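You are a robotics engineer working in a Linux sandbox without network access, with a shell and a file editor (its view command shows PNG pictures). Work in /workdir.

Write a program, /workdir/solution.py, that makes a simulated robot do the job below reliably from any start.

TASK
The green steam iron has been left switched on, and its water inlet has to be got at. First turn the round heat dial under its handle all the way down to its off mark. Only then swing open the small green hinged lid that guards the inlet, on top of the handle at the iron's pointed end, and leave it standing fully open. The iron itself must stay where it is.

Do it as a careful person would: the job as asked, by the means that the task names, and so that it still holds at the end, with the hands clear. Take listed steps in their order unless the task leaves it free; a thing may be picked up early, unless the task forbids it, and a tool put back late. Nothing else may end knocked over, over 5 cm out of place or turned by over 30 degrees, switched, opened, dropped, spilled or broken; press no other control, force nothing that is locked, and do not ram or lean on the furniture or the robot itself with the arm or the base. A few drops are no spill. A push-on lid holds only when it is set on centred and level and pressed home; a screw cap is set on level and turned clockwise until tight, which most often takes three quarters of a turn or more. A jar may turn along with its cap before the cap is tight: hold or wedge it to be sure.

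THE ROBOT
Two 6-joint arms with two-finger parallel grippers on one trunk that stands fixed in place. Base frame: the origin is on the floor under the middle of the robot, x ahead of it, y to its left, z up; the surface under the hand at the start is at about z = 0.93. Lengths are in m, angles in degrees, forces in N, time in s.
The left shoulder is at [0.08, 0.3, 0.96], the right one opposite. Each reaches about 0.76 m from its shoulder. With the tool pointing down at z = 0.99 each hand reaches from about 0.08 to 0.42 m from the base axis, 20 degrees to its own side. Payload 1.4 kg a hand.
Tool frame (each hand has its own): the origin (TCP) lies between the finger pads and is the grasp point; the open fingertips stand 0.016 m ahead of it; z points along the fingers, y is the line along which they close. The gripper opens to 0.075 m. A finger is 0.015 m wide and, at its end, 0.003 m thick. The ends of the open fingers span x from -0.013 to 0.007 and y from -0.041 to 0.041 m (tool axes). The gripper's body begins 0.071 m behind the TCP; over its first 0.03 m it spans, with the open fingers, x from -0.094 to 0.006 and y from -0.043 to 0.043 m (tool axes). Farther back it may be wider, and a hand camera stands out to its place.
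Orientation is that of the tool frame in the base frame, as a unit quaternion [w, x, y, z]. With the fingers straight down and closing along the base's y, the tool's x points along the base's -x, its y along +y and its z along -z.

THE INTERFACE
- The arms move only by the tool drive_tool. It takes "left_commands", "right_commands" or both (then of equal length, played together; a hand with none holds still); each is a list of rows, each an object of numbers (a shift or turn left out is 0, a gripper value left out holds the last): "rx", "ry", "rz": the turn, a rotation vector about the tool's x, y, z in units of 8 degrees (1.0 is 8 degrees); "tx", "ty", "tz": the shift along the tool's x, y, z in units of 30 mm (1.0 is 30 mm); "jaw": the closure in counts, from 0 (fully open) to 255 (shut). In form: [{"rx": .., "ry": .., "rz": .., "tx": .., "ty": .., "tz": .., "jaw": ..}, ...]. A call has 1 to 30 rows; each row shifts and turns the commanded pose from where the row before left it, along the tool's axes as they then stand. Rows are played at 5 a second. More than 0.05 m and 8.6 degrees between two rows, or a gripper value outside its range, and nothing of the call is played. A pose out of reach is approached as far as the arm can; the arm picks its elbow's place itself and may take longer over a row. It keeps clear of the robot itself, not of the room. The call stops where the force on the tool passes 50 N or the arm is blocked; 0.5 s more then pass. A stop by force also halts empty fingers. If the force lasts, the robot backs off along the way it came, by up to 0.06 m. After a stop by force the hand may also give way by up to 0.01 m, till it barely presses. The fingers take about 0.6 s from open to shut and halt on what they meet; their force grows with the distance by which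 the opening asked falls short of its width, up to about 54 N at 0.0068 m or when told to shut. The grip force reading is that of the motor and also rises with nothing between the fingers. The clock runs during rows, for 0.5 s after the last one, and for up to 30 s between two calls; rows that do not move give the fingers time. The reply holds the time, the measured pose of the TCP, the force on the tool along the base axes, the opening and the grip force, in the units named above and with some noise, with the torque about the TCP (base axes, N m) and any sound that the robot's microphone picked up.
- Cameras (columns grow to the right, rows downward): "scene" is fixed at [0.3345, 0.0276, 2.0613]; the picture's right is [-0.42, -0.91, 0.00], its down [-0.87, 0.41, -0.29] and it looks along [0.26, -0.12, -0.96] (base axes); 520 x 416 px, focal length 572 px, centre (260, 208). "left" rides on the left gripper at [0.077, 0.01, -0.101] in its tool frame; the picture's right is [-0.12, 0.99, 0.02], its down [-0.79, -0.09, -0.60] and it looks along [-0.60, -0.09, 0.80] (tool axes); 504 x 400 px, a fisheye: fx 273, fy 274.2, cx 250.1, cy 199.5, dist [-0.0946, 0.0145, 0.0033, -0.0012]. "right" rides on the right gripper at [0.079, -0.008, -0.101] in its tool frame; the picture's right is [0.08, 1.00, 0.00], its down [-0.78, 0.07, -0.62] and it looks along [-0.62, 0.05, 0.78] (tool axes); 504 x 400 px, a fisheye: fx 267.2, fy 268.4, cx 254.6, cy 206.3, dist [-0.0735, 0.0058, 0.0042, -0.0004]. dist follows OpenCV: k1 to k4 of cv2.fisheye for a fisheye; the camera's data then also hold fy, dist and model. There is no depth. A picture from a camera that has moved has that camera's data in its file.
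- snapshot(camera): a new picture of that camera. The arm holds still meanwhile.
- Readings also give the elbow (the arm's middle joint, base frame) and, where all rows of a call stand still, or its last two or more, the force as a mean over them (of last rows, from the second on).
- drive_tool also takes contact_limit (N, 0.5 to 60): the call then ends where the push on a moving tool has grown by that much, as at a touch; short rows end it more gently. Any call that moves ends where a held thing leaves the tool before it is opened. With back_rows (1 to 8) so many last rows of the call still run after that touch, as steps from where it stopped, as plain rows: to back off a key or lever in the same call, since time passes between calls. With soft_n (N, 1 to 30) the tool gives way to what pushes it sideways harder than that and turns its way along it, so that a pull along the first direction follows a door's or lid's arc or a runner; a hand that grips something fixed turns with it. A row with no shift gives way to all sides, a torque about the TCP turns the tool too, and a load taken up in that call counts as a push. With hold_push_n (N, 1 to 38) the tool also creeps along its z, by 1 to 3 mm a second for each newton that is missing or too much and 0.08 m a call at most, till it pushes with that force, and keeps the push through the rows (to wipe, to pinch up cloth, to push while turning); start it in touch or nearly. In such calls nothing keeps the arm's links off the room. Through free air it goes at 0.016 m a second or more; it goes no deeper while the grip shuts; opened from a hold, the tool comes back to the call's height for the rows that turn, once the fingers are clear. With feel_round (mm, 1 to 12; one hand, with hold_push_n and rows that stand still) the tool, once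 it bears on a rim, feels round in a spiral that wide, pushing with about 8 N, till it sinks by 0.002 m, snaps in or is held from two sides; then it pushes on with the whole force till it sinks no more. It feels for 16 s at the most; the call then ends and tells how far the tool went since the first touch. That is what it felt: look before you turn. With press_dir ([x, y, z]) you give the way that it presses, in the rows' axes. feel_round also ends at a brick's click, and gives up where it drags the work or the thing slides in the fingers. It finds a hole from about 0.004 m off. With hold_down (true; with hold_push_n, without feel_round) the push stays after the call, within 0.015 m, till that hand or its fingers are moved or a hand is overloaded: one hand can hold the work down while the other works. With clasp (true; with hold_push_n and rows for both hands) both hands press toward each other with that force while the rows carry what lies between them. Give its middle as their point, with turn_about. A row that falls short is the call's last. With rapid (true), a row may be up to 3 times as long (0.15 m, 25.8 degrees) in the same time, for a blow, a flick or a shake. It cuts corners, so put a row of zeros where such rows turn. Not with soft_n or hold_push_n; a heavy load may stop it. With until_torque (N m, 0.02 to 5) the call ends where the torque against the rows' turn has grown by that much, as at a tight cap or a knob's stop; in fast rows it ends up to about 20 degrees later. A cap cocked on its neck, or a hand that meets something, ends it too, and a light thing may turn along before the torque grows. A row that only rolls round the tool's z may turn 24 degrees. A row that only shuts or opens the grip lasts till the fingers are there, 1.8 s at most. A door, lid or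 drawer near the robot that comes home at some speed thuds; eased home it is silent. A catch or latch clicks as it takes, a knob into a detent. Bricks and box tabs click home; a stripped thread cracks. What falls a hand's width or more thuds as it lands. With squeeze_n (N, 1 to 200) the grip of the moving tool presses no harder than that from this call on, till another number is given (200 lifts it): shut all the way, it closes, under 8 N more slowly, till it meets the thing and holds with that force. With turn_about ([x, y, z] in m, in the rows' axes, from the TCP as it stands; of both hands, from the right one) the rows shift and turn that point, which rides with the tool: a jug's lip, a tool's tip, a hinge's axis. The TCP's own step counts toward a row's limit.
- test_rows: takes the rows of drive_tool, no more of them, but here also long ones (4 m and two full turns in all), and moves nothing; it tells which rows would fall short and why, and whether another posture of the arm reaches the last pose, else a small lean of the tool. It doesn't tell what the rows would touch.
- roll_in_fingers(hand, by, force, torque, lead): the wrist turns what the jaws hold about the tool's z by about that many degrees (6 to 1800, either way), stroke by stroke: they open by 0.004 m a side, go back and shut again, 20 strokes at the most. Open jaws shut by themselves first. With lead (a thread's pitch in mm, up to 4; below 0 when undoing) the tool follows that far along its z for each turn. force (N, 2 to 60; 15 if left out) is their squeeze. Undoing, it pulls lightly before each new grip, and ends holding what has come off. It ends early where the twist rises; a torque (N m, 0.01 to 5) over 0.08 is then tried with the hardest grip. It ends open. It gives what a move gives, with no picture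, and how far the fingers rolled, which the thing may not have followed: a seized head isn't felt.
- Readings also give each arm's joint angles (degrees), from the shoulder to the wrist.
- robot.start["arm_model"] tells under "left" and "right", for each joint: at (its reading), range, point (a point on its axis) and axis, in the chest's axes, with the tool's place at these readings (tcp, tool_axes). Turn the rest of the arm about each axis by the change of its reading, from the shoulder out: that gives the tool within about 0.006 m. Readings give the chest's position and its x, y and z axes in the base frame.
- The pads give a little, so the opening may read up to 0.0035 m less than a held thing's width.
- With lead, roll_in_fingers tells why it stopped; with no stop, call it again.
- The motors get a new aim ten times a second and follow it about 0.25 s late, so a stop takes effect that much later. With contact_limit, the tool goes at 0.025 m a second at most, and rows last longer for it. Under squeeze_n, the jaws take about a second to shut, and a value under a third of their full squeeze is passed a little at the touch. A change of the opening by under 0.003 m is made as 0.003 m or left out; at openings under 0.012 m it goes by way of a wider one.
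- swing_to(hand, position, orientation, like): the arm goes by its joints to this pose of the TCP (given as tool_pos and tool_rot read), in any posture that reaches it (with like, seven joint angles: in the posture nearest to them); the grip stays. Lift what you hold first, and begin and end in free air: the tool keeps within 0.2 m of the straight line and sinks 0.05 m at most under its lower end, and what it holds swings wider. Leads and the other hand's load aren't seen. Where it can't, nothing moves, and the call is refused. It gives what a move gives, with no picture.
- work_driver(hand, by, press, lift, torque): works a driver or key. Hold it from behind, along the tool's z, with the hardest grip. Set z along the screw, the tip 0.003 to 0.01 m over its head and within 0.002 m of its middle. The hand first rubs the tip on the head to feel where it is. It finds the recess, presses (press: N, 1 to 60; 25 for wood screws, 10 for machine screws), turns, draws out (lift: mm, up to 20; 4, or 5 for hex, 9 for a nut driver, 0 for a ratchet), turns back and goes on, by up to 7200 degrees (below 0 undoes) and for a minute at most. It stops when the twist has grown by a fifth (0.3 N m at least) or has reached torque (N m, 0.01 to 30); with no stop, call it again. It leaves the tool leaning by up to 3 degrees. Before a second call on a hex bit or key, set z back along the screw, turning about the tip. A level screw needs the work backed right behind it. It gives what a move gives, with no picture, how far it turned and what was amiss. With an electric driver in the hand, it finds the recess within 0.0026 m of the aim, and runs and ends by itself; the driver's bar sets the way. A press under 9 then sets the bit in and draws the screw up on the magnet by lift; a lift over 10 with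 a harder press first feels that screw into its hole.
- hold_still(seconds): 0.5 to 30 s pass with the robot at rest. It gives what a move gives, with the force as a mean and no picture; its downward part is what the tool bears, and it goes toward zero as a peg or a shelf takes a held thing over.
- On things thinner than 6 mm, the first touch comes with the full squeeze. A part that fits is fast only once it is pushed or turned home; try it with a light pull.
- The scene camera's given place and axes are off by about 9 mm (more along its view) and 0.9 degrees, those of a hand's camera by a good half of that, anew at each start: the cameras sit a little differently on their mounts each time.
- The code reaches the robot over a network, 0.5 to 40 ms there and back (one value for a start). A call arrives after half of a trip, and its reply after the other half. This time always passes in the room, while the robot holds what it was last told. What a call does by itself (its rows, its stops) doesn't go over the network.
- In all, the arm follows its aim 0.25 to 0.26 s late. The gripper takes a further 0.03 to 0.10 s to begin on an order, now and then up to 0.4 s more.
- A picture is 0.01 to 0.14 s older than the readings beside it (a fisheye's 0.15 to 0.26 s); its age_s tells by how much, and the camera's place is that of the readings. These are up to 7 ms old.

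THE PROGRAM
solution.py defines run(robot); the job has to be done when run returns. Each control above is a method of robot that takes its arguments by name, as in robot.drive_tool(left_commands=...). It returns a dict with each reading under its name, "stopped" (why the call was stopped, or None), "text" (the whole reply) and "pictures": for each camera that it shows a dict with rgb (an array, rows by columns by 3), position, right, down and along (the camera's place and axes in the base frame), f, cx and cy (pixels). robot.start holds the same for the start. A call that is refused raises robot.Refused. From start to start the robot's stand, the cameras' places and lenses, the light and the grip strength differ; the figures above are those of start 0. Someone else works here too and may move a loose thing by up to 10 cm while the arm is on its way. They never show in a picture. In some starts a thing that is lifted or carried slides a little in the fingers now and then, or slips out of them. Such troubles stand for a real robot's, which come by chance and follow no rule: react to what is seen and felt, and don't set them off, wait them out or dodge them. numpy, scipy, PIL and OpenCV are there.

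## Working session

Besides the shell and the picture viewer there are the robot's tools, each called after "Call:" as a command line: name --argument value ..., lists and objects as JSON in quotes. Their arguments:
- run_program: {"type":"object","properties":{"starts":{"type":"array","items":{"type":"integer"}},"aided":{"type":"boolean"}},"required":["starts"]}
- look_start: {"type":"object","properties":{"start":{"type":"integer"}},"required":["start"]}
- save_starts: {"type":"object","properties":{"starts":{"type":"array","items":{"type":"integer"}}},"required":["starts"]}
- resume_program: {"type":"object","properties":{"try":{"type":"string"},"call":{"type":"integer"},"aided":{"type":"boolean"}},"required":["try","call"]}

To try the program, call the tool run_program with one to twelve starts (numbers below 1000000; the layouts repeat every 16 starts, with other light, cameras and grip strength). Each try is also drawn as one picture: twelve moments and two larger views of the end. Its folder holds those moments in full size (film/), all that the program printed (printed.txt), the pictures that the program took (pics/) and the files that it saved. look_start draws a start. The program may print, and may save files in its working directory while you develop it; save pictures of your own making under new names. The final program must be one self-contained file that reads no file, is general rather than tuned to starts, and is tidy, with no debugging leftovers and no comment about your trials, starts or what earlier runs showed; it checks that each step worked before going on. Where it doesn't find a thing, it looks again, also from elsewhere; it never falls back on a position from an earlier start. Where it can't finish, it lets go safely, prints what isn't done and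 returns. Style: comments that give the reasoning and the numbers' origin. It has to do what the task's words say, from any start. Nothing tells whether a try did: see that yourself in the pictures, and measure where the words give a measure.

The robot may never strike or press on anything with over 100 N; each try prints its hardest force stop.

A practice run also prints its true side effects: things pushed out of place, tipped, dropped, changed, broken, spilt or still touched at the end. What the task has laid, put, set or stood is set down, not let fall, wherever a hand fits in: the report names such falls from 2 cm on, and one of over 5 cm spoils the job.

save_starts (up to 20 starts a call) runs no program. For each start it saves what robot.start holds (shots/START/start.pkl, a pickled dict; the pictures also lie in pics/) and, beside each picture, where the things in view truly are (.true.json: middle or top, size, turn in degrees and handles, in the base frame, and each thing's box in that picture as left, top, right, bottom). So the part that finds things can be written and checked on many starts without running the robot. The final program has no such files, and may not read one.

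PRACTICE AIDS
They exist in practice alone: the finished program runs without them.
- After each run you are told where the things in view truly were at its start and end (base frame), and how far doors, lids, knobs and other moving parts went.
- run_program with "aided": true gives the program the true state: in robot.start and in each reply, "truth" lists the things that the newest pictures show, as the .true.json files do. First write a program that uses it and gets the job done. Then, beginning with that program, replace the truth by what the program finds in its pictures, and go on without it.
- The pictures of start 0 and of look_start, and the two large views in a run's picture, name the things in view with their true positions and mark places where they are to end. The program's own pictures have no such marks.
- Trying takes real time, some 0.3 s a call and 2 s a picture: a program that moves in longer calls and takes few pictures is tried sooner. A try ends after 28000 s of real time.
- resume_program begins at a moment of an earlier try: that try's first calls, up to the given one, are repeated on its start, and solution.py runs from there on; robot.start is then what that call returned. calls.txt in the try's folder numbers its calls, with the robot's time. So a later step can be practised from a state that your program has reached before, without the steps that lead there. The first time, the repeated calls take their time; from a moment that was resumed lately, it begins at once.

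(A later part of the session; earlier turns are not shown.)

```bash
cd /workdir && wc -l src/*.py && cat src/d_job.py
```

```text
  297 src/a_vision.py
  188 src/b_models.py
  332 src/c_arm.py
  342 src/d_job.py
 1159 total
# ---------------------------------------------------------------------------
# Getting to the iron
# ---------------------------------------------------------------------------

# Places are mm in the iron's frame, where the robot is on the side of negative y. A posture is
# the heading, pitch and roll of the fingers there. At a roll of 90 they lie flat, their straight
# edge and the camera towards the iron's heel.
FLAT = 90
# The tallest thing on the table, a jug, reaches 0.09 m over the dial, and the scene picture alone
# gives the dial's height only to 0.1 m.
TRAVEL_HEIGHT = 0.24
LOOKOUTS = [(0, -190, 170), (-50, -170, 150), (50, -210, 160)]
# Looks at an iron that stands still agree to 5 mm, or to 10 mm if the arm is loaded in one of them.
MOVED = 18 * MM


def raise_hand(hand, work_height):
    """Lift the hand straight up off its starting place, which may be below the table's edge."""
    if hand.raised is not None:
        return
    arm, tips = hand.arm, hand.tips(hand.arm.goal)[:3, 3]
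    heading = arm.goal[0] * arm.axes[0, 2] / DEG
    pitch, path = 90, [arm.goal]
    for z in np.linspace(tips[2], max(work_height + TRAVEL_HEIGHT, tips[2] + 0.06), 7)[1:]:
        # The wrist cannot point straight down from high up, so the fingers tip outwards.
        for pitch in range(pitch - 5, -30, -5):
            joints, miss = hand.joints_for(pointing((*tips[:2], z), heading, pitch, 0), path[-1])
            if miss < 3 * MM:
                break
        path.append(joints)
    hand.swing(path[1:])
    hand.raised = path[-1]


def lookout(hand, number=0):
    return hand.viewpoint(LOOKOUTS[number], hand.outwards(), 42, 0)


def survey(hand):
    """Find the iron with the hand's camera, and measure it from places that differ in distance,
    bearing and roll, which is what parts its size from the errors of the joints."""
    # The iron may be nearer or farther, lower or higher than thought, and the hand rolled a little.
    guesses = [pose((0, y * MM, z * MM), (0, tilt * DEG, 0))
               for y in (0, -35, 35, -70, 70) for z in (0, -45, 45, -90, 90) for tilt in (0, -4, 4)]
    for number in range(len(LOOKOUTS)):
        hand.swing([lookout(hand, number)])
        hand.arm.learn_sag()
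        sighting = (hand.mount is not None or hand.find_fingers()) and hand.sight(guesses, 90)
        if sighting:
            break
    else:
        raise Unfinished("the hand's camera doesn't find the iron")
    sightings, out = [sighting], hand.outwards()
    hand.calibrate(sightings)
    side = np.sign(out - 90)
    for place, turned in (((-40 * side, -135, 100), (out - 12 * side, 40, 0)),
                          ((40 * side, -140, 110), (out, 32, FLAT / 2)),
                          (DIAL_VIEWS[0], (np.clip(out, 80, 100), 23, FLAT))):
        hand.move([hand.tips(hand.viewpoint(place, *turned))])
        hand.arm.learn_sag()
        sighting = hand.sight([pose((0, y * MM, 0)) for y in (0, -15, 15)], 40)
        if not sighting or hand.calibrate(sightings + [sighting]) > 4:
            raise Unfinished("the iron isn't where it was seen before")
        sightings.append(sighting)


def go_and_look(hand, place, posture, stride=20 * MM):
    hand.move([hand.at(place, *posture)], stride)
    hand.arm.learn_sag()
    shift = hand.look()
    if shift is None or shift > MOVED:
        raise Unfinished("the iron isn't where it was seen before")


def read(hand, scores, angles, sure, places, posture):
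    """Read the dial's or the lid's angle from one place after another, until one angle scores
    `sure` and leads clearly. The cord may hide or mimic a part, but not alike from all places,
    so in the end the pictures are taken together."""
    def each_then_all():
        total = 0
        for place in places:
            go_and_look(hand, place, posture)
            score = scores(hand.view, hand.placed, angles)
            total = total + score
            yield score
        yield total

    for score in each_then_all():
        best = angles[score.argmax()]
        note("read", angle=best, score=score.max(), truth=tr(hand)[:2])
        note("lead", by=score.max() - score[abs(angles - best) > 15].max())
        if score.max() > max(sure, score[abs(angles - best) > 15].max() + 0.4 * sure):
            return best
    raise Unfinished("the pictures don't show clearly how it stands")


def slid(hand, stood):
    """How far the iron is seen to have slid on the table since it stood at the given pose."""
    return np.linalg.norm(difference(stood, hand.iron)[:2])


def stroke(hand, posture, path, stop_from, push, rise, least, most):
    """Push the fingertips along a path (a point to each mm) until they stand at a stop, which is
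    expected from the point `stop_from` on. Returns whether they met it.

    The arm is too soft to do that by position alone, so a force is added, which push(force, point
    number) turns into a vector. It grows by up to `rise` N a step, to `most` N, while the tips lag,
    and halves when they run ahead. At the stop they stall under `least` N or more, or only creep
    on under 2 N more than the way there has needed."""
    def progress():
        distances = np.linalg.norm(path - hand.where(), axis=1)
        return distances.argmin(), distances.min()

    (here, _), force, needed, stalls, stood = progress(), 0, least, 0, hand.iron
    for _ in range(60):
        # The joints must lead along the path, not with each look's small correction: a lead that
        # swaps sides changes the push by up to 5 N at once.
        before, goal = here, min(here + 4, len(path) - 1)
        hand.move([hand.at(path[goal], *posture)], 2 * MM, push(force, goal),
                  hand.at(2 * path[goal] - path[here], *posture))
        hand.look()
        here, astray = progress()
        note("step", hand=hand, force=force, here=here, n=len(path), astray=astray, slid=difference(stood, hand.iron)[:3] / MM)
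        if astray > 10 or here == len(path) - 1:
            return False    # slipped off
        if before < stop_from:
            needed = max(needed, force)
        stalls = stalls + 1 if here <= before and force >= (least if here >= stop_from else most) else 0
        # To the camera, the arm's unread give looks like sliding of up to 0.4 mm for each newton.
        sliding = slid(hand, stood) > (4 + 0.4 * np.linalg.norm(hand.arm.push)) * MM
        if stalls == 2 or force > needed + 2 or sliding:
            return here >= stop_from
        lag = goal - here
        force = force / 2 if lag < -3 else np.clip(force + rise * lag / 4, 0, most)
    return False


def bring_to_stop(hand, posture, way_left, push):
    """Look, push and look again, a little harder each time, until a part stands at its stop.
    Pictures give its angle to 2 degrees as a rule and to 5 at worst. So it is there when that is
    seen and the stop was felt, or when it is nearly seen and a further push has changed nothing."""
    stood, before, felt_stop = hand.iron, np.inf, True
    for attempt in range(6):
        left = way_left(hand, posture)
        if (left <= 2 and felt_stop) or max(left, before) <= 5:
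            return
        if slid(hand, stood) > MOVED:
            raise Hopeless("the iron slides away sooner than its part gives")
        if attempt < 5:
            before, felt_stop = left, push(hand, posture, max(left, 0), attempt)
    raise Unfinished(f"it still stands {left:.0f} degrees from its stop")


# ---------------------------------------------------------------------------
# The two steps
# ---------------------------------------------------------------------------

DIAL_VIEWS = [(35, -70, 60), (25, -60, 35), (60, -80, 45), (45, -110, 90), (30, -50, 28)]
# Steeper than 25 degrees the fingers would meet the handle, flatter than 18 their wedge would lie
# on the rim; beyond these headings the gripper or the camera would meet the handle's posts.
DIAL_POSTURES = [(heading, pitch, FLAT) for pitch in (23, 21, 19) for heading in (95, 101, 86, 78, 70)]
DIAL_SPAN = [(-24, 12, 7), (5, -26, 7)]


def dial_setting(hand, posture):
    # Both ribs together score about 0.28, one alone at most 0.15.
    return read(hand, dial_scores, np.arange(-12, DIAL_RANGE + 12), 0.24, DIAL_VIEWS, posture)


def push_rib(hand, posture, setting, attempt):
    """The dial is too flat, and too close under the handle, to be gripped and turned. So the shut
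    fingers are set on its face behind a rib, and push that clockwise, round the heel's side."""
    radius, behind, height = 27, 17, DIAL_TOP + 3    # the tips' middle trails the rib by 17 degrees
    rib = max(angle for angle in RIBS_AT_OFF + min(setting, DIAL_RANGE) if angle <= 300)
    angles = np.arange(rib + behind + 17, RIBS_AT_OFF[1] + behind - 20, -1 / radius / DEG) * DEG
    spokes = np.c_[np.cos(angles), np.sin(angles), 0 * angles]
    path = radius * spokes + (0, 0, height)

    def push(force, number):
        # Along x the arm is soft, and would spring far if the tips slipped off. So the push leans
        # inwards while it runs that way, to keep them off the rim, and never points back to the nose.
        along = np.minimum(np.cross(spokes[number], (0, 0, 1)), (0, 1, 1))
        inwards = (1 + 0.3 * force) * along[0] ** 2 + 0.3 * (np.linalg.norm(hand.where()[:2]) - radius)
        # Pressing down keeps the tips from riding over the rib, and the iron from sliding.
        press = min(7 + 3 * attempt + force, 16)
        return force * along - inwards * spokes[number] - (0, 0, press)

    try:
        # Come in from the pointed end's side: the cord may hang over the handle further back.
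        hand.move([hand.at((35, -55, 25), *posture), hand.at((24, -30, 19), *posture)], 10 * MM)
        go_and_look(hand, path[0] + (0, 0, 10), posture, 6 * MM)
        hand.move([hand.at(path[0] - (0, 0, 2), *posture)], 3 * MM)
        hand.move([hand.at(path[0], *posture)], 3 * MM, push(0, 0) * (0, 0, 1))
        # An easy dial goes along with the tips before they touch the rib, and is at its stop sooner.
        return stroke(hand, posture, path, (setting - 20) * DEG * radius, push, 1, min(4 * attempt, 12), 18)
    finally:
        # Let off where the tips stand and lift them, so that they don't drag the dial back.
        x, y, _ = hand.where()
        hand.move([hand.at((x, y, height), *posture)], 3 * MM)
        hand.move([hand.at((x, y - 2, 17), *posture)], 3 * MM)
        hand.move([hand.at((x + 15, -45, 20), *posture), hand.at((25, -65, 30), *posture)], 8 * MM)


LID_VIEWS = [(120, -65, 55), (120, -95, 75), (115, -50, 40), (110, -70, 95)]
# Nearly level, so that the wedge fits under the lid, and from the heel's side, which keeps the
# gripper away from whatever stands beyond the iron's point.
LID_POSTURES = [(heading, pitch, FLAT) for pitch in (15, 9) for heading in (70, 78, 62, 86, 95)]
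LID_SPAN = [(146, 0, 25), (115, 2, 75)]


def lid_way_left(hand, posture):
    # The right opening scores about 0.7, the others below 0.45.
    opening = read(hand, lid_scores, np.arange(-4, LID_RANGE + 10), 0.5, LID_VIEWS, posture)
    hand.shape = iron_shape(opening)
    return LID_RANGE - opening


def push_lid(hand, posture, left, attempt):
    """Slide the fingers' straight edge up the iron's nose, under the lid's lip, and swing it up."""
    # The edge is 6 mm from the tips' middle. Seen from the hinge it stands at the lid's opening
    # less 48 degrees; it moves in from the lip as the gap widens.
    centre, below = HINGE + (6, -3, 0), 48
    angles = np.arange(max(LID_RANGE - left - below - 20, -28), LID_RANGE - below + 18, 1 / 31 / DEG)
    radius, angles = np.interp(angles, (-28, 0), (39, 31)), angles * DEG
    path = centre + np.c_[radius * np.cos(angles), 0 * angles, radius * np.sin(angles)]
    ways = np.c_[-np.sin(angles + 12 * DEG), 0 * angles, np.cos(angles + 12 * DEG)]
    try:
        hand.move([hand.at((146, -45, 36), *posture)], 12 * MM)
        go_and_look(hand, (147, -4, 33), posture, 8 * MM)
        # Rather too low than too high: the nose guides the edge up into the gap.
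        aim = np.array([142, -4, 26.0])
        for _ in range(3):
            hand.move([hand.at(aim, *posture)], 3 * MM)
            note("step", hand=hand)
            if hand.where()[2] < 30:
                break
            aim[2] -= 4
        hand.move([hand.at(aim - (6, 0, -1), *posture), hand.at(path[0], *posture)], 3 * MM)
        return stroke(hand, posture, path, len(path) - 21, lambda force, number: force * ways[number],
                      0.5, attempt, 5 + attempt)
    finally:
        # Leave along the hinge's axis, which can neither shut nor strain the lid.
        x, y, z = hand.where()
        hand.move([hand.at((x + 2, y, z), *posture)], 3 * MM)
        hand.move([hand.at((x + 6, -55, z), *posture)], 8 * MM)


# ---------------------------------------------------------------------------
# The job
# ---------------------------------------------------------------------------

def posture_for(hand, postures, span):
    """The first of the postures in which the hand gets to these places, with some reach to spare."""
    for posture in postures:
        reached = [hand.reaching(hand.at(place, *posture)) for place in span]
        if all(miss < 0.5 * MM and joints[2] > LEAST_ELBOW + 12 * DEG for joints, miss in reached):
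            return posture
    return None


class Job:
    def __init__(self, robot):
        self.robot = robot
        self.hands = [Hand(Arm(robot, side)) for side in ("right", "left")]
        self.busy = None        # the hand that is out at the iron

    def views(self):
        """The scene camera's picture; then the hands' own, all round from up near the trunk; then
        the scene camera's again, in case an arm was in its way."""
        yield take_view(self.robot, "scene")
        for hand in self.hands:
            raise_hand(hand, WORK_HEIGHTS[-2])
            to_own_side = np.sign(hand.arm.pivots[0, 1]) * hand.arm.axes[0, 2]
            around = []
            for heading in (-25, 25, 75):
                hand.swing([np.r_[heading * DEG * to_own_side, hand.raised[1:]]])
                around.append(hand.picture())
            hand.swing([hand.raised])
            yield from around
        yield take_view(self.robot, "scene")

    def find_iron(self):
        for view in self.views():
            placed = spot_iron(view)
            if placed is not None:
                break
        else:
            raise Unfinished("no camera shows the iron")
        for hand in self.hands:
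            hand.iron = view.frame @ resized(placed, hand.size)
        lid = apply(self.hands[0].iron, HINGE * MM)
        self.hands.sort(key=lambda hand: np.linalg.norm(hand.arm.pivots[0] - lid))

    def withdraw(self):
        """Take the busy hand up and back to the trunk."""
        hand, self.busy = self.busy, None
        if hand is not None and hand.raised is not None:
            hand.swing([lookout(hand), hand.raised])

    def hand_for(self, postures, span):
        """Bring out a hand that reaches. Only its own survey tells that for sure."""
        if self.busy is not None and posture_for(self.busy, postures, span):
            return self.busy
        self.withdraw()
        self.find_iron()
        for hand in self.hands:
            if np.linalg.norm(hand.iron[:3, 3] - hand.arm.pivots[0]) < 0.85:
                self.busy = hand
                raise_hand(hand, hand.iron[2, 3])
                survey(hand)
                if posture_for(hand, postures, span):
                    return hand
                self.withdraw()
        raise Unfinished("neither arm reaches it")

    def carry_out(self, way_left, push, postures, span):
        """Do a step; after a mishap, draw back and start from a new search for the iron."""
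        for tries_left in (2, 1, 0):
            try:
                hand = self.hand_for(postures, span)
                note("posture", side=hand.arm.side, posture=posture_for(hand, postures, span))
                return bring_to_stop(hand, posture_for(hand, postures, span), way_left, push)
            except Unfinished as trouble:
                note("TROUBLE", why=str(trouble))
                if isinstance(trouble, Hopeless) or not tries_left:
                    raise
                self.withdraw()


def run(robot):
    job, undone = Job(robot), "The dial isn't off, so the lid was left alone"
    try:
        job.carry_out(dial_setting, push_rib, DIAL_POSTURES, DIAL_SPAN)
        undone = "The dial is off, but the lid isn't fully open"
        job.carry_out(lid_way_left, push_lid, LID_POSTURES, LID_SPAN)
        print("The dial is off and the lid stands fully open.")
    except (Unfinished, robot.Refused) as trouble:
        print(f"{undone}: {trouble}.")
    try:
        job.withdraw()
    except (Unfinished, robot.Refused) as trouble:
        print(f"The hand isn't drawn right back: {trouble}.")
```

```bash
cd /workdir && cat src/c_arm.py && cat dev/hook.py && cat dev/sum.sh dev/rd.sh dev/final.sh
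```

```text
# ---------------------------------------------------------------------------
# An arm
# ---------------------------------------------------------------------------

JOINTS = [0, 1, 3, 4, 5, 6]     # the readings list seven joints; the third is a dummy
# Friction leaves each joint this far short of its command, whichever way it last moved
# (medians of command against reading over many free moves).
JOINT_LAG = np.array([0.15, 0.62, 0.5, 0.53, 0.22, 0.32]) * DEG
# The joints are springs (N m/rad; commanding a press by these makes the force read true), so
# soft that a newton at the fingertips takes a centimetre of command.
STIFFNESS = np.array([80, 80, 80, 10, 10, 10])
# The robot takes the arm for blocked when it is 0.25 m behind its command, lags and all.
MOST_STRAIN = 0.215
# The camera shows give that the motors don't read: a share of the springs' strain, and some
# play in the two joints that gravity doesn't load.
BENDING, PLAY = 0.06, np.array([0.13, 0, 0, 0, 0.1, 0]) * DEG
NO_PUSH = np.zeros(3)
# The arm is straight at an elbow angle of 12 degrees; below 45 its readings get less true.
LEAST_ELBOW, EASY_ELBOW = 20 * DEG, 45 * DEG
TIP = np.array([0, 0, 13]) * MM     # the middle of the shut fingers' rounded end
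OUTSTRETCHED = np.array([30, 95, -20, 90, 0]) * DEG     # all joints but the first
OPEN, SHUT = 0, 255


class Arm:
    """Moves one arm so that its joints come to read the angles asked for."""

    def __init__(self, robot, side):
        self.robot, self.side, self.reply = robot, side, robot.start
        model = robot.start["arm_model"][side]
        chest = pose_from_axes(robot.start["chest position"], robot.start["chest axes"])
        self.rest = np.radians(model["at"])[JOINTS]
        self.low, self.high = (np.radians(model["range"])[JOINTS] + [DEG, -DEG]).T
        self.low[2] = LEAST_ELBOW
        self.pivots = apply(chest, np.array(model["point"])[JOINTS])
        self.axes = unit(np.array(model["axis"])[JOINTS] @ chest[:3, :3].T)
        self.rest_tool = chest @ pose_from_axes(model["tcp"], model["tool_axes"])
        self.sag = np.zeros(6)      # how far the joints hang off their commands on the whole
        self.adrift = False         # whether the robot has changed the commanded pose by itself
        self.take_over()

    def reading(self, name):
        return np.array(self.reply[f"{self.side}_{name}"])

    def read_tool(self):
        turn = Rotation.from_quat(np.roll(self.reading("tool_rot"), -1))
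        return pose(self.reading("tool_pos"), turn.as_rotvec())

    def read_joints(self):
        """Worked out from the tool's pose, which is given ten times finer than the angles are."""
        return self.solve(self.read_tool(), np.radians(self.reading("joint angles"))[JOINTS], limits=False)

    def joints(self):
        return self.read_joints() - self.give()

    def learn_sag(self):
        """To be called after a move in free air."""
        if self.adrift:
            self.command, self.adrift = self.tool(self.read_joints() + self.sag + self.lead), False
        else:
            self.sag += 0.35 * np.clip(self.goal - self.joints(), -JOINT_LAG, JOINT_LAG)

    def take_over(self):
        """Carry on from wherever the arm stands."""
        self.command, self.goal = self.read_tool(), self.read_joints()
        self.lead, self.push = np.zeros(6), NO_PUSH

    def chain(self, joints):
        """The tool's pose, and a point and the direction of each joint's axis."""
        moved, pivots, axes = np.eye(4), [], []
        for pivot, axis, angle in zip(self.pivots, self.axes, joints - self.rest):
            pivots.append(apply(moved, pivot))
            axes.append(moved[:3, :3] @ axis)
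            turn = pose(turn=axis * angle)
            turn[:3, 3] = pivot - turn[:3, :3] @ pivot
            moved = moved @ turn
        return moved @ self.rest_tool, np.array(pivots), np.array(axes)

    def tool(self, joints):
        return self.chain(joints)[0]

    def solve(self, target, joints, limits=True):
        """The joint angles, near the given ones, that come closest to a tool pose."""
        low, high = (self.low, self.high) if limits else (-np.inf, np.inf)
        for _ in range(40):
            tool, pivots, axes = self.chain(joints)
            # A turn counts as the way that it moves the wrist, 0.2 m behind the tool.
            miss = (difference(tool, target).reshape(2, 3) @ tool[:3, :3].T * [[1], [0.2]]).ravel()
            rates = np.vstack([np.cross(axes, tool[:3, 3] - pivots).T, 0.2 * axes.T])
            for _ in range(2):      # once more without the joints that press on their limits
                step = np.linalg.solve(rates.T @ rates + 1e-4 * np.eye(6), rates.T @ miss)
                rates[:, np.where(step < 0, joints <= low, joints >= high)] = 0
            if abs(step).max() < 2e-5:
                break
            joints = (joints + step * min(1, 0.3 / abs(step).max())).clip(low, high)
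        return joints

    def play(self, commands, jaw=None):
        """Send joint commands, as a rule one to a row. Returns whether all of them ran."""
        rows = []
        for joints in commands:
            for target in steps_between(self.command, self.tool(joints), 45 * MM, 8 * DEG):
                step = difference(self.command, target) / np.repeat([30 * MM, 8 * DEG], 3)
                rows.append(dict(zip(("tx", "ty", "tz", "rx", "ry", "rz"), map(float, step))))
                self.command = target
        if jaw is not None:
            rows[0]["jaw"] = jaw
        for first in range(0, len(rows), 30):
            self.reply = self.robot.drive_tool(**{f"{self.side}_commands": rows[first:first + 30]})
            self.adrift |= bool(self.reply["stopped"]) or "out of reach" in self.reply["text"]
            if self.reply["stopped"]:
                self.take_over()
                return False
        return True

    def strain(self):
        """How far the commands must lead the joints for the fingertips to give their push."""
        tool, pivots, axes = self.chain(self.goal)
        levers = np.cross(axes, apply(tool, TIP) - pivots)
        strain = levers @ self.push / STIFFNESS
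        return strain / max(1, np.linalg.norm(strain @ levers) / MOST_STRAIN)

    def give(self):
        return BENDING * self.strain() + PLAY * np.clip((self.lead + self.strain()) / JOINT_LAG, -1, 1)

    def aim(self):
        """The command that holds the joints at their goal."""
        return self.goal + self.sag + self.lead + self.strain() + self.give()

    def follow(self, path, push=NO_PUSH, onward=None):
        """Go through joint angles, one set to a row, while the fingertips' push (N, base axes)
        changes evenly to the one given. Each command also leads by the joint's lag, the way that
        the joint moves or else the way given as `onward`."""
        rows = max(len(path), int(np.linalg.norm(push - self.push) / 1.2) + 1)
        path = interp1d(np.linspace(0, 1, len(path) + 1), [self.goal, *path], axis=0)(np.linspace(0, 1, rows + 1))
        commands = []
        for joints, self.push in zip(path[1:], np.linspace(self.push, push, rows + 1)[1:]):
            # The lead swaps sides over the first 0.15 degrees of a joint's way back.
            way = joints - self.goal if onward is None else onward
            self.lead += np.minimum(abs(way) / (0.15 * DEG), 1) * (np.sign(way) * JOINT_LAG - self.lead)
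            self.goal = joints
            commands.append(self.aim())
        return self.play(commands + 2 * commands[-1:])      # time to come to rest

    def set_jaw(self, jaw):
        self.play([self.aim()] * 5, jaw)


# ---------------------------------------------------------------------------
# Hand and eye
# ---------------------------------------------------------------------------

# The readings are off mainly by a fixed angle at each joint, most at the wrist; with those
# known they give the camera's pose to about 0.7 mm and 0.15 degrees. An error of the first
# joint only shifts where the iron seems to be, so it needn't be known.
JOINT_DOUBT = np.array([0.02, 0.6, 0.8, 2, 2, 3]) * DEG
POSE_NOISE = np.repeat([0.7 * MM, 0.15 * DEG], 3)
USUAL_SIZE, SIZE_DOUBT = 0.95, 0.07
# The share of the outline that must lie on edges. A right fit gives about 0.7, or from 0.45 on when
# the camera is close; a wrong one about 0.25, or more when it is the best of a wide search.
GOOD_FIT, NEAR_FIT = 0.55, 0.42


class Hand:
    """An arm with its camera, which places the fingertips in the iron's frame.

    Each look gives the iron's pose relative to the camera. From several looks follow the iron's
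    size and the errors of the joints' readings, and then the iron's place for this arm."""

    def __init__(self, arm):
        self.arm = arm
        self.offsets = np.zeros(6)      # true joint angles less their readings
        self.size = USUAL_SIZE
        self.iron = None                # the iron's pose in the base frame
        self.mount = None               # the camera's pose in the tool frame
        self.shape = iron_shape()
        self.view = self.placed = None  # the last picture, and the model's pose in it
        self.raised = None              # joint angles with the hand lifted near the trunk

    # -- moving

    def at(self, place, heading, pitch, roll):
        """The fingertips' pose for a place (model mm) and a direction in the iron's frame."""
        return self.iron @ pointing(np.array(place) * MM * self.size, heading, pitch, roll)

    def tips(self, joints):
        return self.arm.tool(joints + self.offsets) @ pose(TIP)

    def where(self):
        """The fingertips' place on the model (mm), by the readings."""
        return (inverse(self.iron) @ self.tips(self.arm.joints()))[:3, 3] / (MM * self.size)

    def joints_for(self, tips, near):
        """Joint angles for a pose of the fingertips, and by how much they miss its place (m)."""
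        joints = self.arm.solve(tips @ pose(-TIP), near + self.offsets)
        joints = (joints - self.offsets).clip(self.arm.low, self.arm.high)
        return joints, np.linalg.norm(difference(self.tips(joints), tips)[:3])

    def reaching(self, tips):
        """Like joints_for, but found from a typical outstretched posture."""
        x, y, _ = tips[:3, 3] - self.arm.pivots[0]
        return self.joints_for(tips, np.r_[np.arctan2(y, x) * self.arm.axes[0, 2], OUTSTRETCHED])

    def outwards(self):
        """The heading from the shoulder to the iron, in the iron's frame (degrees)."""
        x, y, _ = -apply(inverse(self.iron), self.arm.pivots[0])
        return np.arctan2(y, x) / DEG

    def viewpoint(self, place, heading, pitch, roll):
        """Joint angles for a look, from as much farther off and flatter as the arm's reach demands."""
        back = -10 * np.array([np.cos(self.outwards() * DEG), np.sin(self.outwards() * DEG), 0])
        for step in range(30):
            joints, miss = self.reaching(self.at(place + step * back, heading, pitch - 1.5 * step, roll))
            if miss < MM and joints[2] > EASY_ELBOW:
                return joints
        raise Unfinished("the iron is out of reach")

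    def move(self, targets, stride=20 * MM, push=NO_PUSH, onward=None):
        """Take the fingertips through poses in straight lines, `stride` to a row at most.
        With `onward`, the joints are kept ready to go on towards that pose."""
        path = [self.arm.goal]
        for target in targets:
            for tips in steps_between(self.tips(path[-1]), target, stride, 5.5 * DEG):
                joints, miss = self.joints_for(tips, path[-1])
                if miss > 8 * MM:
                    raise Unfinished("the iron is out of reach")
                path.append(joints)
        if onward is not None:
            onward = self.joints_for(onward, path[-1])[0] - path[-1]
        if not self.arm.follow(path[1:], self.iron[:3, :3] @ push, onward):
            raise Unfinished("the arm met something on its way")

    def swing(self, stations):
        """Go through sets of joint angles, with all joints turning together."""
        path = [self.arm.goal]
        for joints in stations:
            tools = [self.arm.tool(each) for each in np.linspace(path[-1], joints, 21)]
            steps = np.array([difference(a, b) for a, b in zip(tools, tools[1:])]).reshape(-1, 2, 3)
            rows = int(20 * (np.linalg.norm(steps, axis=2) / [26 * MM, 5 * DEG]).max()) + 1
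            path.extend(np.linspace(path[-1], joints, rows + 1)[1:])
        if not self.arm.follow(path[1:]):
            raise Unfinished("the arm met something on its way")

    # -- seeing

    def picture(self):
        return take_view(self.arm.robot, self.arm.side)

    def find_fingers(self):
        """Correct the camera's given place on the gripper from how the fingers appear, open and
        shut: their known gap gives the distance. They are left shut, as a single finger."""
        sightings = []
        for jaw in (OPEN, SHUT):
            self.arm.set_jaw(jaw)
            sightings.append((self.picture(), finger_shape(self.arm.reading("gripper_width"))))
        given = inverse(sightings[-1][0].frame) @ self.arm.read_tool()
        # The given place is off by up to a centimetre, the given axes only by half a degree.
        along_view = [given @ pose((-0.6 * d, 0, 0.8 * d)) for d in np.arange(-8, 9, 4) * MM]
        _, found = search(*sightings[0], along_view, 30)[0]
        tool = pose(found[:3, 3] - given[:3, 3]) @ given
        for view, _ in sightings:
            hide_gripper(view, tool)
        share, tool, _ = fit(sightings, tool, (5 * MM, 0.1 * DEG))
        if share < GOOD_FIT:
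            return False
        self.mount = inverse(tool)
        return True

    def sight(self, guesses, reach, needed=GOOD_FIT):
        """Take a picture and find the iron near one of the guesses, which are poses in its own frame.
        Returns the joints' readings, the model's pose in the camera and its covariance."""
        view, joints = self.picture(), self.arm.joints()
        hide_gripper(view, inverse(self.mount), self.arm.reading("gripper_width"))
        to_camera = inverse(self.arm.tool(joints + self.offsets) @ self.mount)
        guesses = [resized(to_camera @ self.iron @ guess, 1 / self.size) for guess in guesses]
        starts = guesses[:1] + [placed for _, placed in search(view, self.shape, guesses, reach)[:4]]
        fits = [fit([(view, self.shape)], placed, (20 * MM, 3 * DEG)) for placed in starts]
        _, placed, _ = max(fits, key=lambda result: result[0])
        share, placed, covariance = fit([(view, self.shape)], placed, (20 * MM, 3 * DEG), (4, 3, 2.5, 2.5))
        note("sight", share=share, view=view, placed=placed, hand=self)
        if share < needed:
            return None
        self.view, self.placed = view, placed
        return joints, placed, covariance

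    def misfit(self, sighting, offsets, iron, size):
        """How far a sighting is from what these values predict, in standard deviations."""
        joints, placed, covariance = sighting
        expected = resized(inverse(self.arm.tool(joints + offsets) @ self.mount) @ iron, 1 / size)
        # The arm's noise turns the camera about itself, which both turns and shifts the iron.
        lever = np.eye(6)
        lever[:3, 3:] = np.cross(np.eye(3), inverse(placed)[:3, 3])
        # Neighbouring outline points err alike: about four count as one.
        spread = 4 * covariance + (lever * POSE_NOISE ** 2) @ lever.T
        return np.linalg.solve(np.linalg.cholesky(spread), difference(placed, expected))

    def calibrate(self, sightings):
        """Find the joint errors, the iron's pose and its size that explain all sightings.
        Returns the worst one's misfit, which is large if the iron was moved between them."""
        level = levelled(self.iron)

        def unpack(values):
            return values[:6], level @ pose(values[6:9], values[9:12]), USUAL_SIZE + values[12]

        def misfits(values):
            return np.array([self.misfit(each, *unpack(values)) for each in sightings])

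        doubt = np.r_[JOINT_DOUBT, 0.2, 0.2, 0.2, 0.4 * DEG, 0.4 * DEG, 1, SIZE_DOUBT]
        first = np.r_[self.offsets, np.zeros(6), self.size - USUAL_SIZE]
        best = least_squares(lambda values: np.r_[misfits(values).ravel(), values / doubt], first, method="lm").x
        self.offsets, self.iron, self.size = unpack(best)
        note("calibrate", hand=self, misfit=np.linalg.norm(misfits(best), axis=1))
        return np.linalg.norm(misfits(best), axis=1).max()

    def look(self):
        """Place the iron anew from one picture. Returns how far it seems to have moved (m),
        or None if it isn't near where it was."""
        sighting = self.sight([pose()], 24, NEAR_FIT)
        if sighting is None:
            return None
        doubt = np.r_[6 * MM, 6 * MM, 3 * MM, 0.15 * DEG, 0.15 * DEG, 3 * DEG]

        def misfit(step):
            return np.r_[self.misfit(sighting, self.offsets, self.iron @ pose(step[:3], step[3:]), self.size),
                         step / doubt]

        step = least_squares(misfit, np.zeros(6), method="lm").x
        self.iron = self.iron @ pose(step[:3], step[3:])
        note("look", hand=self, step=step)
        return np.linalg.norm(step[:3])



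import pickle as _pk, traceback as _tb
np.set_printoptions(suppress=True,precision=1,linewidth=200)
_N=[0]; _STATE={}
_TR=open('trace.txt','w')
def _p(*a,**k): print(*a,**k,file=_TR,flush=True)
def _draw(view,placed,hand,name):
    rgb=(cv2.cvtColor(view.lab,cv2.COLOR_Lab2BGR).clip(0,1)**0.8*255).astype(np.uint8)
    im=cv2.resize(rgb,None,fx=2,fy=2,interpolation=cv2.INTER_CUBIC)
    o=hand.shape.outline(view,placed)
    if len(o):
        off,w=view.nearest_edges(o,3)
        for p,f,ww in zip(o.pixel,off,w): cv2.circle(im,tuple(int(round(v)) for v in p*2+.5),1,(255,0,0) if ww<.3 else (0,255,0) if abs(f)<1 else (0,0,255),-1)
    cv2.imwrite(name,im)
def tr(hand):
    T={t['name']:t for t in hand.arm.reply.get('truth') or []}
    return [T[n]['now'] for n in ('iron heat dial','iron filler lid') if n in T]+[T[n]['pivot'] for n in ('iron heat dial',) if n in T]
def note(kind,**k):
    h=k.get('hand')
    if kind=='spot': return
    if kind=='TROUBLE': print(kind,k)
    if kind=='sight':
        _N[0]+=1; _draw(k['view'],k['placed'],h,'fit%02d.jpg'%_N[0])
        tip=apply(inverse(resized(k['placed'],h.size))@inverse(h.mount),TIP)/MM/h.size
        _STATE['share']=k['share']; _STATE['quiet']=any(f.name=='stroke' for f in _tb.extract_stack())
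        if not _STATE['quiet']: _p('  [s%d c%d %.2f]'%(_N[0],_STATE['robot'].n,k['share']),tip,end=' ')
        _STATE['robot'].log.append(('sight',_N[0],dict(placed=k['placed'],size=h.size,mount=h.mount,iron=h.iron,offsets=h.offsets,side=h.arm.side,goal=h.arm.goal,lead=h.arm.lead.copy(),command=h.arm.command,share=k['share'],push=h.arm.push,joints=h.arm.read_joints(),truth=h.arm.reply.get('truth'))))
    elif kind=='calibrate': _p('  calib size %.3f'%h.size,'off',h.offsets/DEG,'iron',h.iron[:3,3]/MM,'hd %.1f'%(heading_of(h.iron)/DEG),'tilt',h.iron[2,:2]/DEG,'misfit',k['misfit'])
    elif kind=='step': _p('   ',*(['f %.1f %d/%d off %.0f'%(k['force'],k['here'],k['n'],k['astray'])] if 'force' in k else []),h.where(),'F',h.arm.reading('wrist_force')@h.iron[:3,:3],*tr(h),*(['slid',k['slid'],'%.2f'%_STATE['share']] if 'slid' in k else []))
    elif kind=='look': _STATE['quiet'] or _p('step',k['step'][:3]/MM,'%.1f'%(k['step'][5]/DEG))
    else: _p(' ',kind,{a:(np.round(b,3).tolist() if isinstance(b,(float,np.ndarray,np.floating)) else b) for a,b in k.items() if a!='hand'})
class _Rec:
    def __init__(s,r): s.r=r; s.start=r.start; s.Refused=r.Refused; s.log=[]; s.n=0; s.truth=None
    def __getattr__(s,name):
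        def f(**k):
            out=getattr(s.r,name)(**k); s.n+=1; s.log.append((name,k,out))
            if out.get('stopped'): _p('  STOPPED',s.n,out['stopped'])
            for l in out['text'].split('\n'):
                if name=='drive_tool' and not l.startswith(('left_','right_','t:','chest','stops so far','left joints','right joints')): _p('  TEXT',s.n,l)
            if out.get('truth') and out.get('pictures'):
                T={t['name']:t for t in out['truth']}; s.truth=T
                pass
            return out
        return f
_run=run
def run(robot):
    r=_Rec(robot); _STATE['robot']=r
    try: _run(r)
    except Exception: print(_tb.format_exc())
    finally: _pk.dump(dict(start=r.start,log=r.log),open('log.pkl','wb'))
#!/bin/bash
cd /workdir
python dev/strokes.py $1 | cut -c1-125 | while read l; do d=${l%% *}; echo "$l | reads $(grep -c 'read {' runs/$d/trace.txt) txt $(grep -c 'TEXT\|STOPPED' runs/$d/trace.txt) minshare $(grep -o '\[s[0-9]* c[0-9]* [0-9.]*' runs/$d/trace.txt | awk '{print $3}' | sort | head -1)"; done | sed 's#f@85/70/50/30/10/1:#f#'
#!/bin/bash
cd /workdir
for d in runs/$1*; do echo -n "${d#runs/$1_start} "; grep -h 'read {\|lead {' $d/trace.txt | sed "s/.*int64(\(.*\)), 'score': \([0-9.]*\).*/\1(\2/; s/.*'by': \(.*\)}/+\1)/" | tr '\n' ' '; echo; done
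#!/bin/bash
cd /workdir
python3 - <<'P'
import glob,re
s="\n".join(open(f).read().rstrip("\n")+"\n\n" for f in sorted(glob.glob('src/*.py')))
s="".join(l for l in s.splitlines(True) if not re.match(r'\s*note\(',l)).rstrip("\n")+"\n"
open('solution.py','w').write(s)
P
python3 -m py_compile solution.py && wc -l solution.py && grep -n 'note(\|truth\|tr(' solution.py
```

```bash
cd /workdir && cat src/b_models.py
```

```text
# ---------------------------------------------------------------------------
# The iron and the fingers, as measured in close pictures from many sides
# ---------------------------------------------------------------------------

# The iron's frame: origin under the dial's middle, x towards the pointed end, z up.
# Sizes are mm on an iron 315 mm long; the size of the one at hand is measured in the run.
# A part is its squareness (2 is round) and its cross sections: middle (x, z), half axis
# within the iron's middle plane (x, z) and half width.
SEAM_Z = -52.2      # where the green body ends above the sole
BODY = 2.95, [(x, SEAM_Z, 0, height, width) for x, height, width in (
    (-137.7, 33.9, 66.9), (-120, 41.5, 71), (-100, 46.1, 71.1), (-40, 51.9, 65.6), (20, 51.4, 59.2),
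    (60, 50.6, 53.3), (100, 49.4, 42.3), (130, 41, 26.9), (155, 23.3, 13.1), (174, 4.3, 2.5))]
HANDLE = 3.05, [(-95.1, 46.9, 0.9, 17.5, 19.6), (-49.6, 51.9, 0.2, 15, 18.1), (-6.1, 52.6, 5.9, 15.2, 18.5),
                (41.3, 43.8, -0.2, 15.7, 22.9), (72.2, 37.3, 0.8, 19.3, 21.6), (104.1, 24, 6.8, 16, 22.2),
                (129.1, 2.5, 7.7, 12, 21.1), (145.8, -24.2, 7, 9.6, 15.9), (167.5, -45.8, 1.5, 1.9, 6.5)]
REAR_POST = 5, [(-104.3, -25, 29.9, 0, 32.6), (-104.1, -4.9, 28.2, 0, 32.3), (-108.1, 11, 21.4, 0, 27.6),
                (-102.9, 45, 21.6, 0, 28.4), (-106.4, 62, 15.6, 0, 28.4), (-112.1, 67.6, 9.2, 0, 23.8)]
FRONT_POST = 3, [(91.6, -10, 44.5, 0, 20.6), (91.1, 16, 27.7, 0, 20.7), (81.1, 25.3, 26.9, 0, 18.2)]
STEAM_BUTTON = 2.4, [(40, 62.8, 10.6, -1.5, 11.9), (40.3, 66.7, 10.3, -1, 11.2)]
SPRAY_BUTTON = 2, [(68.8, 57, 7.4, -1.9, 7.7), (70.4, 61.8, 5.6, -1.8, 5.6)]
DIAL_TOP, DIAL_RADIUS = 4.8, 34.0
DIAL = 2, [(0, -1, 34.8, 0, 34.8), (0, DIAL_TOP, DIAL_RADIUS, 0, DIAL_RADIUS)]
# Two radial ribs stand on the dial. At the off stop they point these ways (degrees
# anticlockwise from x); more heat turns them anticlockwise, by up to DIAL_RANGE.
RIBS_AT_OFF, DIAL_RANGE = np.array([30, 150]), 270
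RIB_FROM, RIB_TO, RIB_HALF_WIDTH, RIB_TOP = 21, 33, 2.8, 7.8
# The lid is given from its hinge, as it lies when it is 15 degrees ajar.
HINGE = np.array([89.7, 0, 51.3])
LID = 4, [(0, -0.5, 1.2, 2.7, 12.8), (14.9, -2.5, 0.4, 1.9, 14.2), (32.7, -8.4, 0.5, 2.1, 13.9),
          (41.6, -12.4, 0.7, 1.7, 6.5)]
LID_AS_GIVEN, LID_RANGE = 15, 85

# A finger's cross sections in the tool frame (mm): z, x from and to, y from and to.
FINGER = [(16, -3.5, 1.5, 0, 2), (12, -10.6, 6.3, 0, 1.8), (-13.7, -33.8, 6.3, 1, 6.3),
          (-53, -57.6, 6.3, 1.9, 22.6), (-66, -60, 6.3, 2.7, 23.5)]


def rings(part, around, count):
    squareness, sections = part[0], np.array(part[1], float)
    way = np.r_[0, np.cumsum(np.linalg.norm(np.diff(sections[:, :2], axis=0), axis=1))]
    x, z, dx, dz, width = PchipInterpolator(way, sections)(np.linspace(0, way[-1], count)).T[:, :, None]
    angle = np.linspace(0, 2 * np.pi, around, endpoint=False)
    radius = (abs(np.cos(angle)) ** squareness + abs(np.sin(angle)) ** squareness) ** (-1 / squareness)
    a, b = radius * np.cos(angle), radius * np.sin(angle)
    return np.stack([x + dx * a, width * b, z + dz * a], -1)


def lid_frame(opening):
    """The lid's pose on the iron (mm) when it is open by so many degrees."""
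    return pose(HINGE, (0, (LID_AS_GIVEN - opening) * DEG, 0))


def iron_shape(opening=LID_AS_GIVEN, fine=2):
    """The whole iron; its part 0 is the lid."""
    body = rings(BODY, 24 * fine, 30 * fine)
    body[..., 2] = np.maximum(body[..., 2], SEAM_Z)
    return Shape([(DARK, apply(lid_frame(opening), rings(LID, 10 * fine, 10 * fine))), (DARK, body),
                  (BEIGE, rings(HANDLE, 12 * fine, 30 * fine)), (DARK, rings(REAR_POST, 14 * fine, 12 * fine)),
                  (DARK, rings(FRONT_POST, 12 * fine, 5 * fine)), (BEIGE, rings(DIAL, 32 * fine, 2)),
                  (AMBER, rings(STEAM_BUTTON, 12 * fine, 2)), (DARK, rings(SPRAY_BUTTON, 8 * fine, 2))])


def finger_shape(opening):
    z = np.r_[np.arange(16, 12, -1), np.arange(12, -67, -1.5)]
    table = np.array(FINGER, float)[::-1].T
    x0, x1, y0, y1 = (np.interp(z, table[0], column) for column in table[1:])
    finger = np.stack([np.c_[x1, y0, z], np.c_[x1, y1, z], np.c_[x0, y1, z], np.c_[x0, y0, z]], 1)
    finger[..., 1] += opening / 2 / MM
    return Shape([(DARK, finger), (DARK, finger * [1, -1, 1])])


def hide_gripper(view, tool, opening=None):
    """Mark the gripper's body as unusable in a hand picture, and the fingers too if their
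    opening is given. `tool` is the tool frame in the camera's."""
    hidden = np.zeros_like(view.usable)
    block = [(x, y, z) for x in (8, -90) for y in np.linspace(-48, 48, 5) for z in (-62, -130)]
    cv2.fillConvexPoly(hidden, cv2.convexHull(np.int32(view.pixels(apply(tool, np.array(block) * MM)))), 1)
    if opening is not None:
        fingers = finger_shape(opening)
        for quad in np.int32(view.pixels(apply(tool, fingers.corners)))[fingers.faces]:
            cv2.fillConvexPoly(hidden, quad, 1)
    view.usable[cv2.dilate(hidden, np.ones((11, 11))) > 0] = 0


WORK_HEIGHTS = np.arange(0.72, 1.1, 0.05)      # from a low table to a high counter


def green_patches(view):
    """Pixels at which the iron may be, the likeliest first."""
    # Under any colour cast the iron is darker than the picture's median, hardly yellower, and
    # greener by about 9 Lab units.
    lab = cv2.GaussianBlur(view.lab, (0, 0), 1.2) - np.median(view.lab[view.usable > 0], axis=0)
    green = (lab[..., 0] < 5) * (abs(lab[..., 2] + 4) < 10) * np.clip((-lab[..., 1] - 2) / 7, 0, 1)
    # Laid out at table height, a cell to a centimetre, an iron-sized patch of that counts and a
    # whole floor of it does not. Nor does the robot's dark trunk, or what is far beyond its reach.
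    x, y = np.mgrid[-100:101, -130:131] / 100
    pixels = view.pixels(apply(inverse(view.frame), np.dstack([x, y, 0 * x + WORK_HEIGHTS.mean()])))
    green = view.sample(np.float32(green), pixels)
    patch = cv2.GaussianBlur(green, (0, 0), 5) - 1.3 * cv2.GaussianBlur(green, (0, 0), 16)
    from_trunk = np.hypot(x, np.maximum(abs(y) - 0.3, 0))
    patch[(view.sample(view.usable, pixels) == 0) | (from_trunk < 0.25) | (from_trunk > 1)] = -2
    for _ in range(4):
        _, best, _, (column, row) = cv2.minMaxLoc(patch)
        if best > -2:
            yield pixels[row, column]
        cv2.circle(patch, (column, row), 12, -2.0, -1)


def spot_iron(view):
    """Find the iron in a picture from afar. Returns None, or its pose in the camera's frame if it
    were of the model's size: one picture cannot tell size from distance."""
    rough, fine, to_camera = iron_shape(fine=1), iron_shape(), inverse(view.frame)
    # On the iron at least three quarters of the outline lie on edges, elsewhere about half at best.
    best, found = 0.62, None
    for spot in green_patches(view):
        ray = view.frame[:3, :3] @ view.ray(spot)
        places = [view.frame[:3, 3] + ray * (z - view.frame[2, 3]) / ray[2] for z in WORK_HEIGHTS]
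        guesses = [to_camera @ pose(place, (0, 0, heading * DEG))
                   for place in places for heading in range(0, 360, 10)]
        reach = 0.11 * view.focal[0] / np.linalg.norm(np.mean(places, 0) - view.frame[:3, 3])
        for _, placed in search(view, rough, guesses, reach)[:4]:
            for _ in range(2):      # it stands level: take out the tilt that the fit adds
                share, placed, _ = fit([(view, fine)], placed, (0.05, 0.03), (6, 4, 3, 2.5))
                placed = to_camera @ levelled(view.frame @ placed)
            note("spot", share=share, placed=placed)
            if share > best:
                best, found = share, placed
    note("scene", share=best)
    return found


def heading_of(frame):
    return np.arctan2(frame[1, 0], frame[0, 0])


def levelled(frame):
    return pose(frame[:3, 3], (0, 0, heading_of(frame)))


def resized(placed, size):
    """The pose of an iron of another size that looks the same from the camera."""
    out = placed.copy()
    out[:3, 3] *= size
    return out


def dial_scores(view, placed, settings):
    """For each setting of the dial: how much darker the picture is where the ribs' sides would
    be than just beside the ribs. Their tops look like the dial's face and tell nothing."""
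    foot = np.array([(RIB_FROM, -RIB_HALF_WIDTH), (RIB_TO, -RIB_HALF_WIDTH),
                     (RIB_TO, RIB_HALF_WIDTH), (RIB_FROM, RIB_HALF_WIDTH)])
    rib = np.array([[(*(a + along * (b - a)), DIAL_TOP + up * (RIB_TOP - DIAL_TOP))
                     for along in np.linspace(0.1, 0.9, 6) for up in (0.3, 0.7)]
                    for a, b in zip(foot, np.roll(foot, -1, 0))])
    areas = np.cross(np.c_[np.roll(foot, -1, 0) - foot, np.zeros(4)], [0, 0, 1])
    lightness = np.log(view.colour[..., 0] + 10)    # ratios hold under any light
    samples, weights, visible = [], [], []
    for angle in range(360):
        turned = placed @ pose(turn=(0, 0, angle * DEG))
        facing = np.maximum(((inverse(turned)[:3, 3] - rib.mean(1) * MM) * areas).sum(1), 0)
        pixels = view.pixels(apply(turned, rib * MM))
        samples.append(view.sample(lightness, pixels))
        weights.append(facing / facing.sum())
        visible.append(view.sample(view.usable, pixels).all())

    def brightness(limit):
        return (np.minimum(samples, limit).mean(2) * weights).sum(1)

    # What is brighter than the face (lettering, the cord) must not make its neighbours seem dark.
    ring = np.where(visible, brightness(np.median(brightness(np.inf))), np.nan)
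    # 18 degrees to either side is clear of a rib. Both ribs should show, so neither counts past 0.3.
    darker = (np.roll(ring, 18) + np.roll(ring, -18)) / 2 - ring
    return np.nan_to_num(0.3 * np.tanh(darker / 0.3))[(settings[:, None] + RIBS_AT_OFF) % 360].mean(1)


def lid_scores(view, placed, openings):
    """For each opening of the lid: the share of its outline that lies on edges."""
    lid, scores = Shape([(DARK, rings(LID, 20, 20))]), []
    for opening in openings:
        outline = lid.outline(view, placed @ resized(lid_frame(opening), MM))
        if len(outline) < 10:
            scores.append(0)
            continue
        offset, weight = view.nearest_edges(outline, 3)
        scores.append(np.mean(weight * np.exp(-(offset / 1.5) ** 2)))
    return np.array(scores)
```

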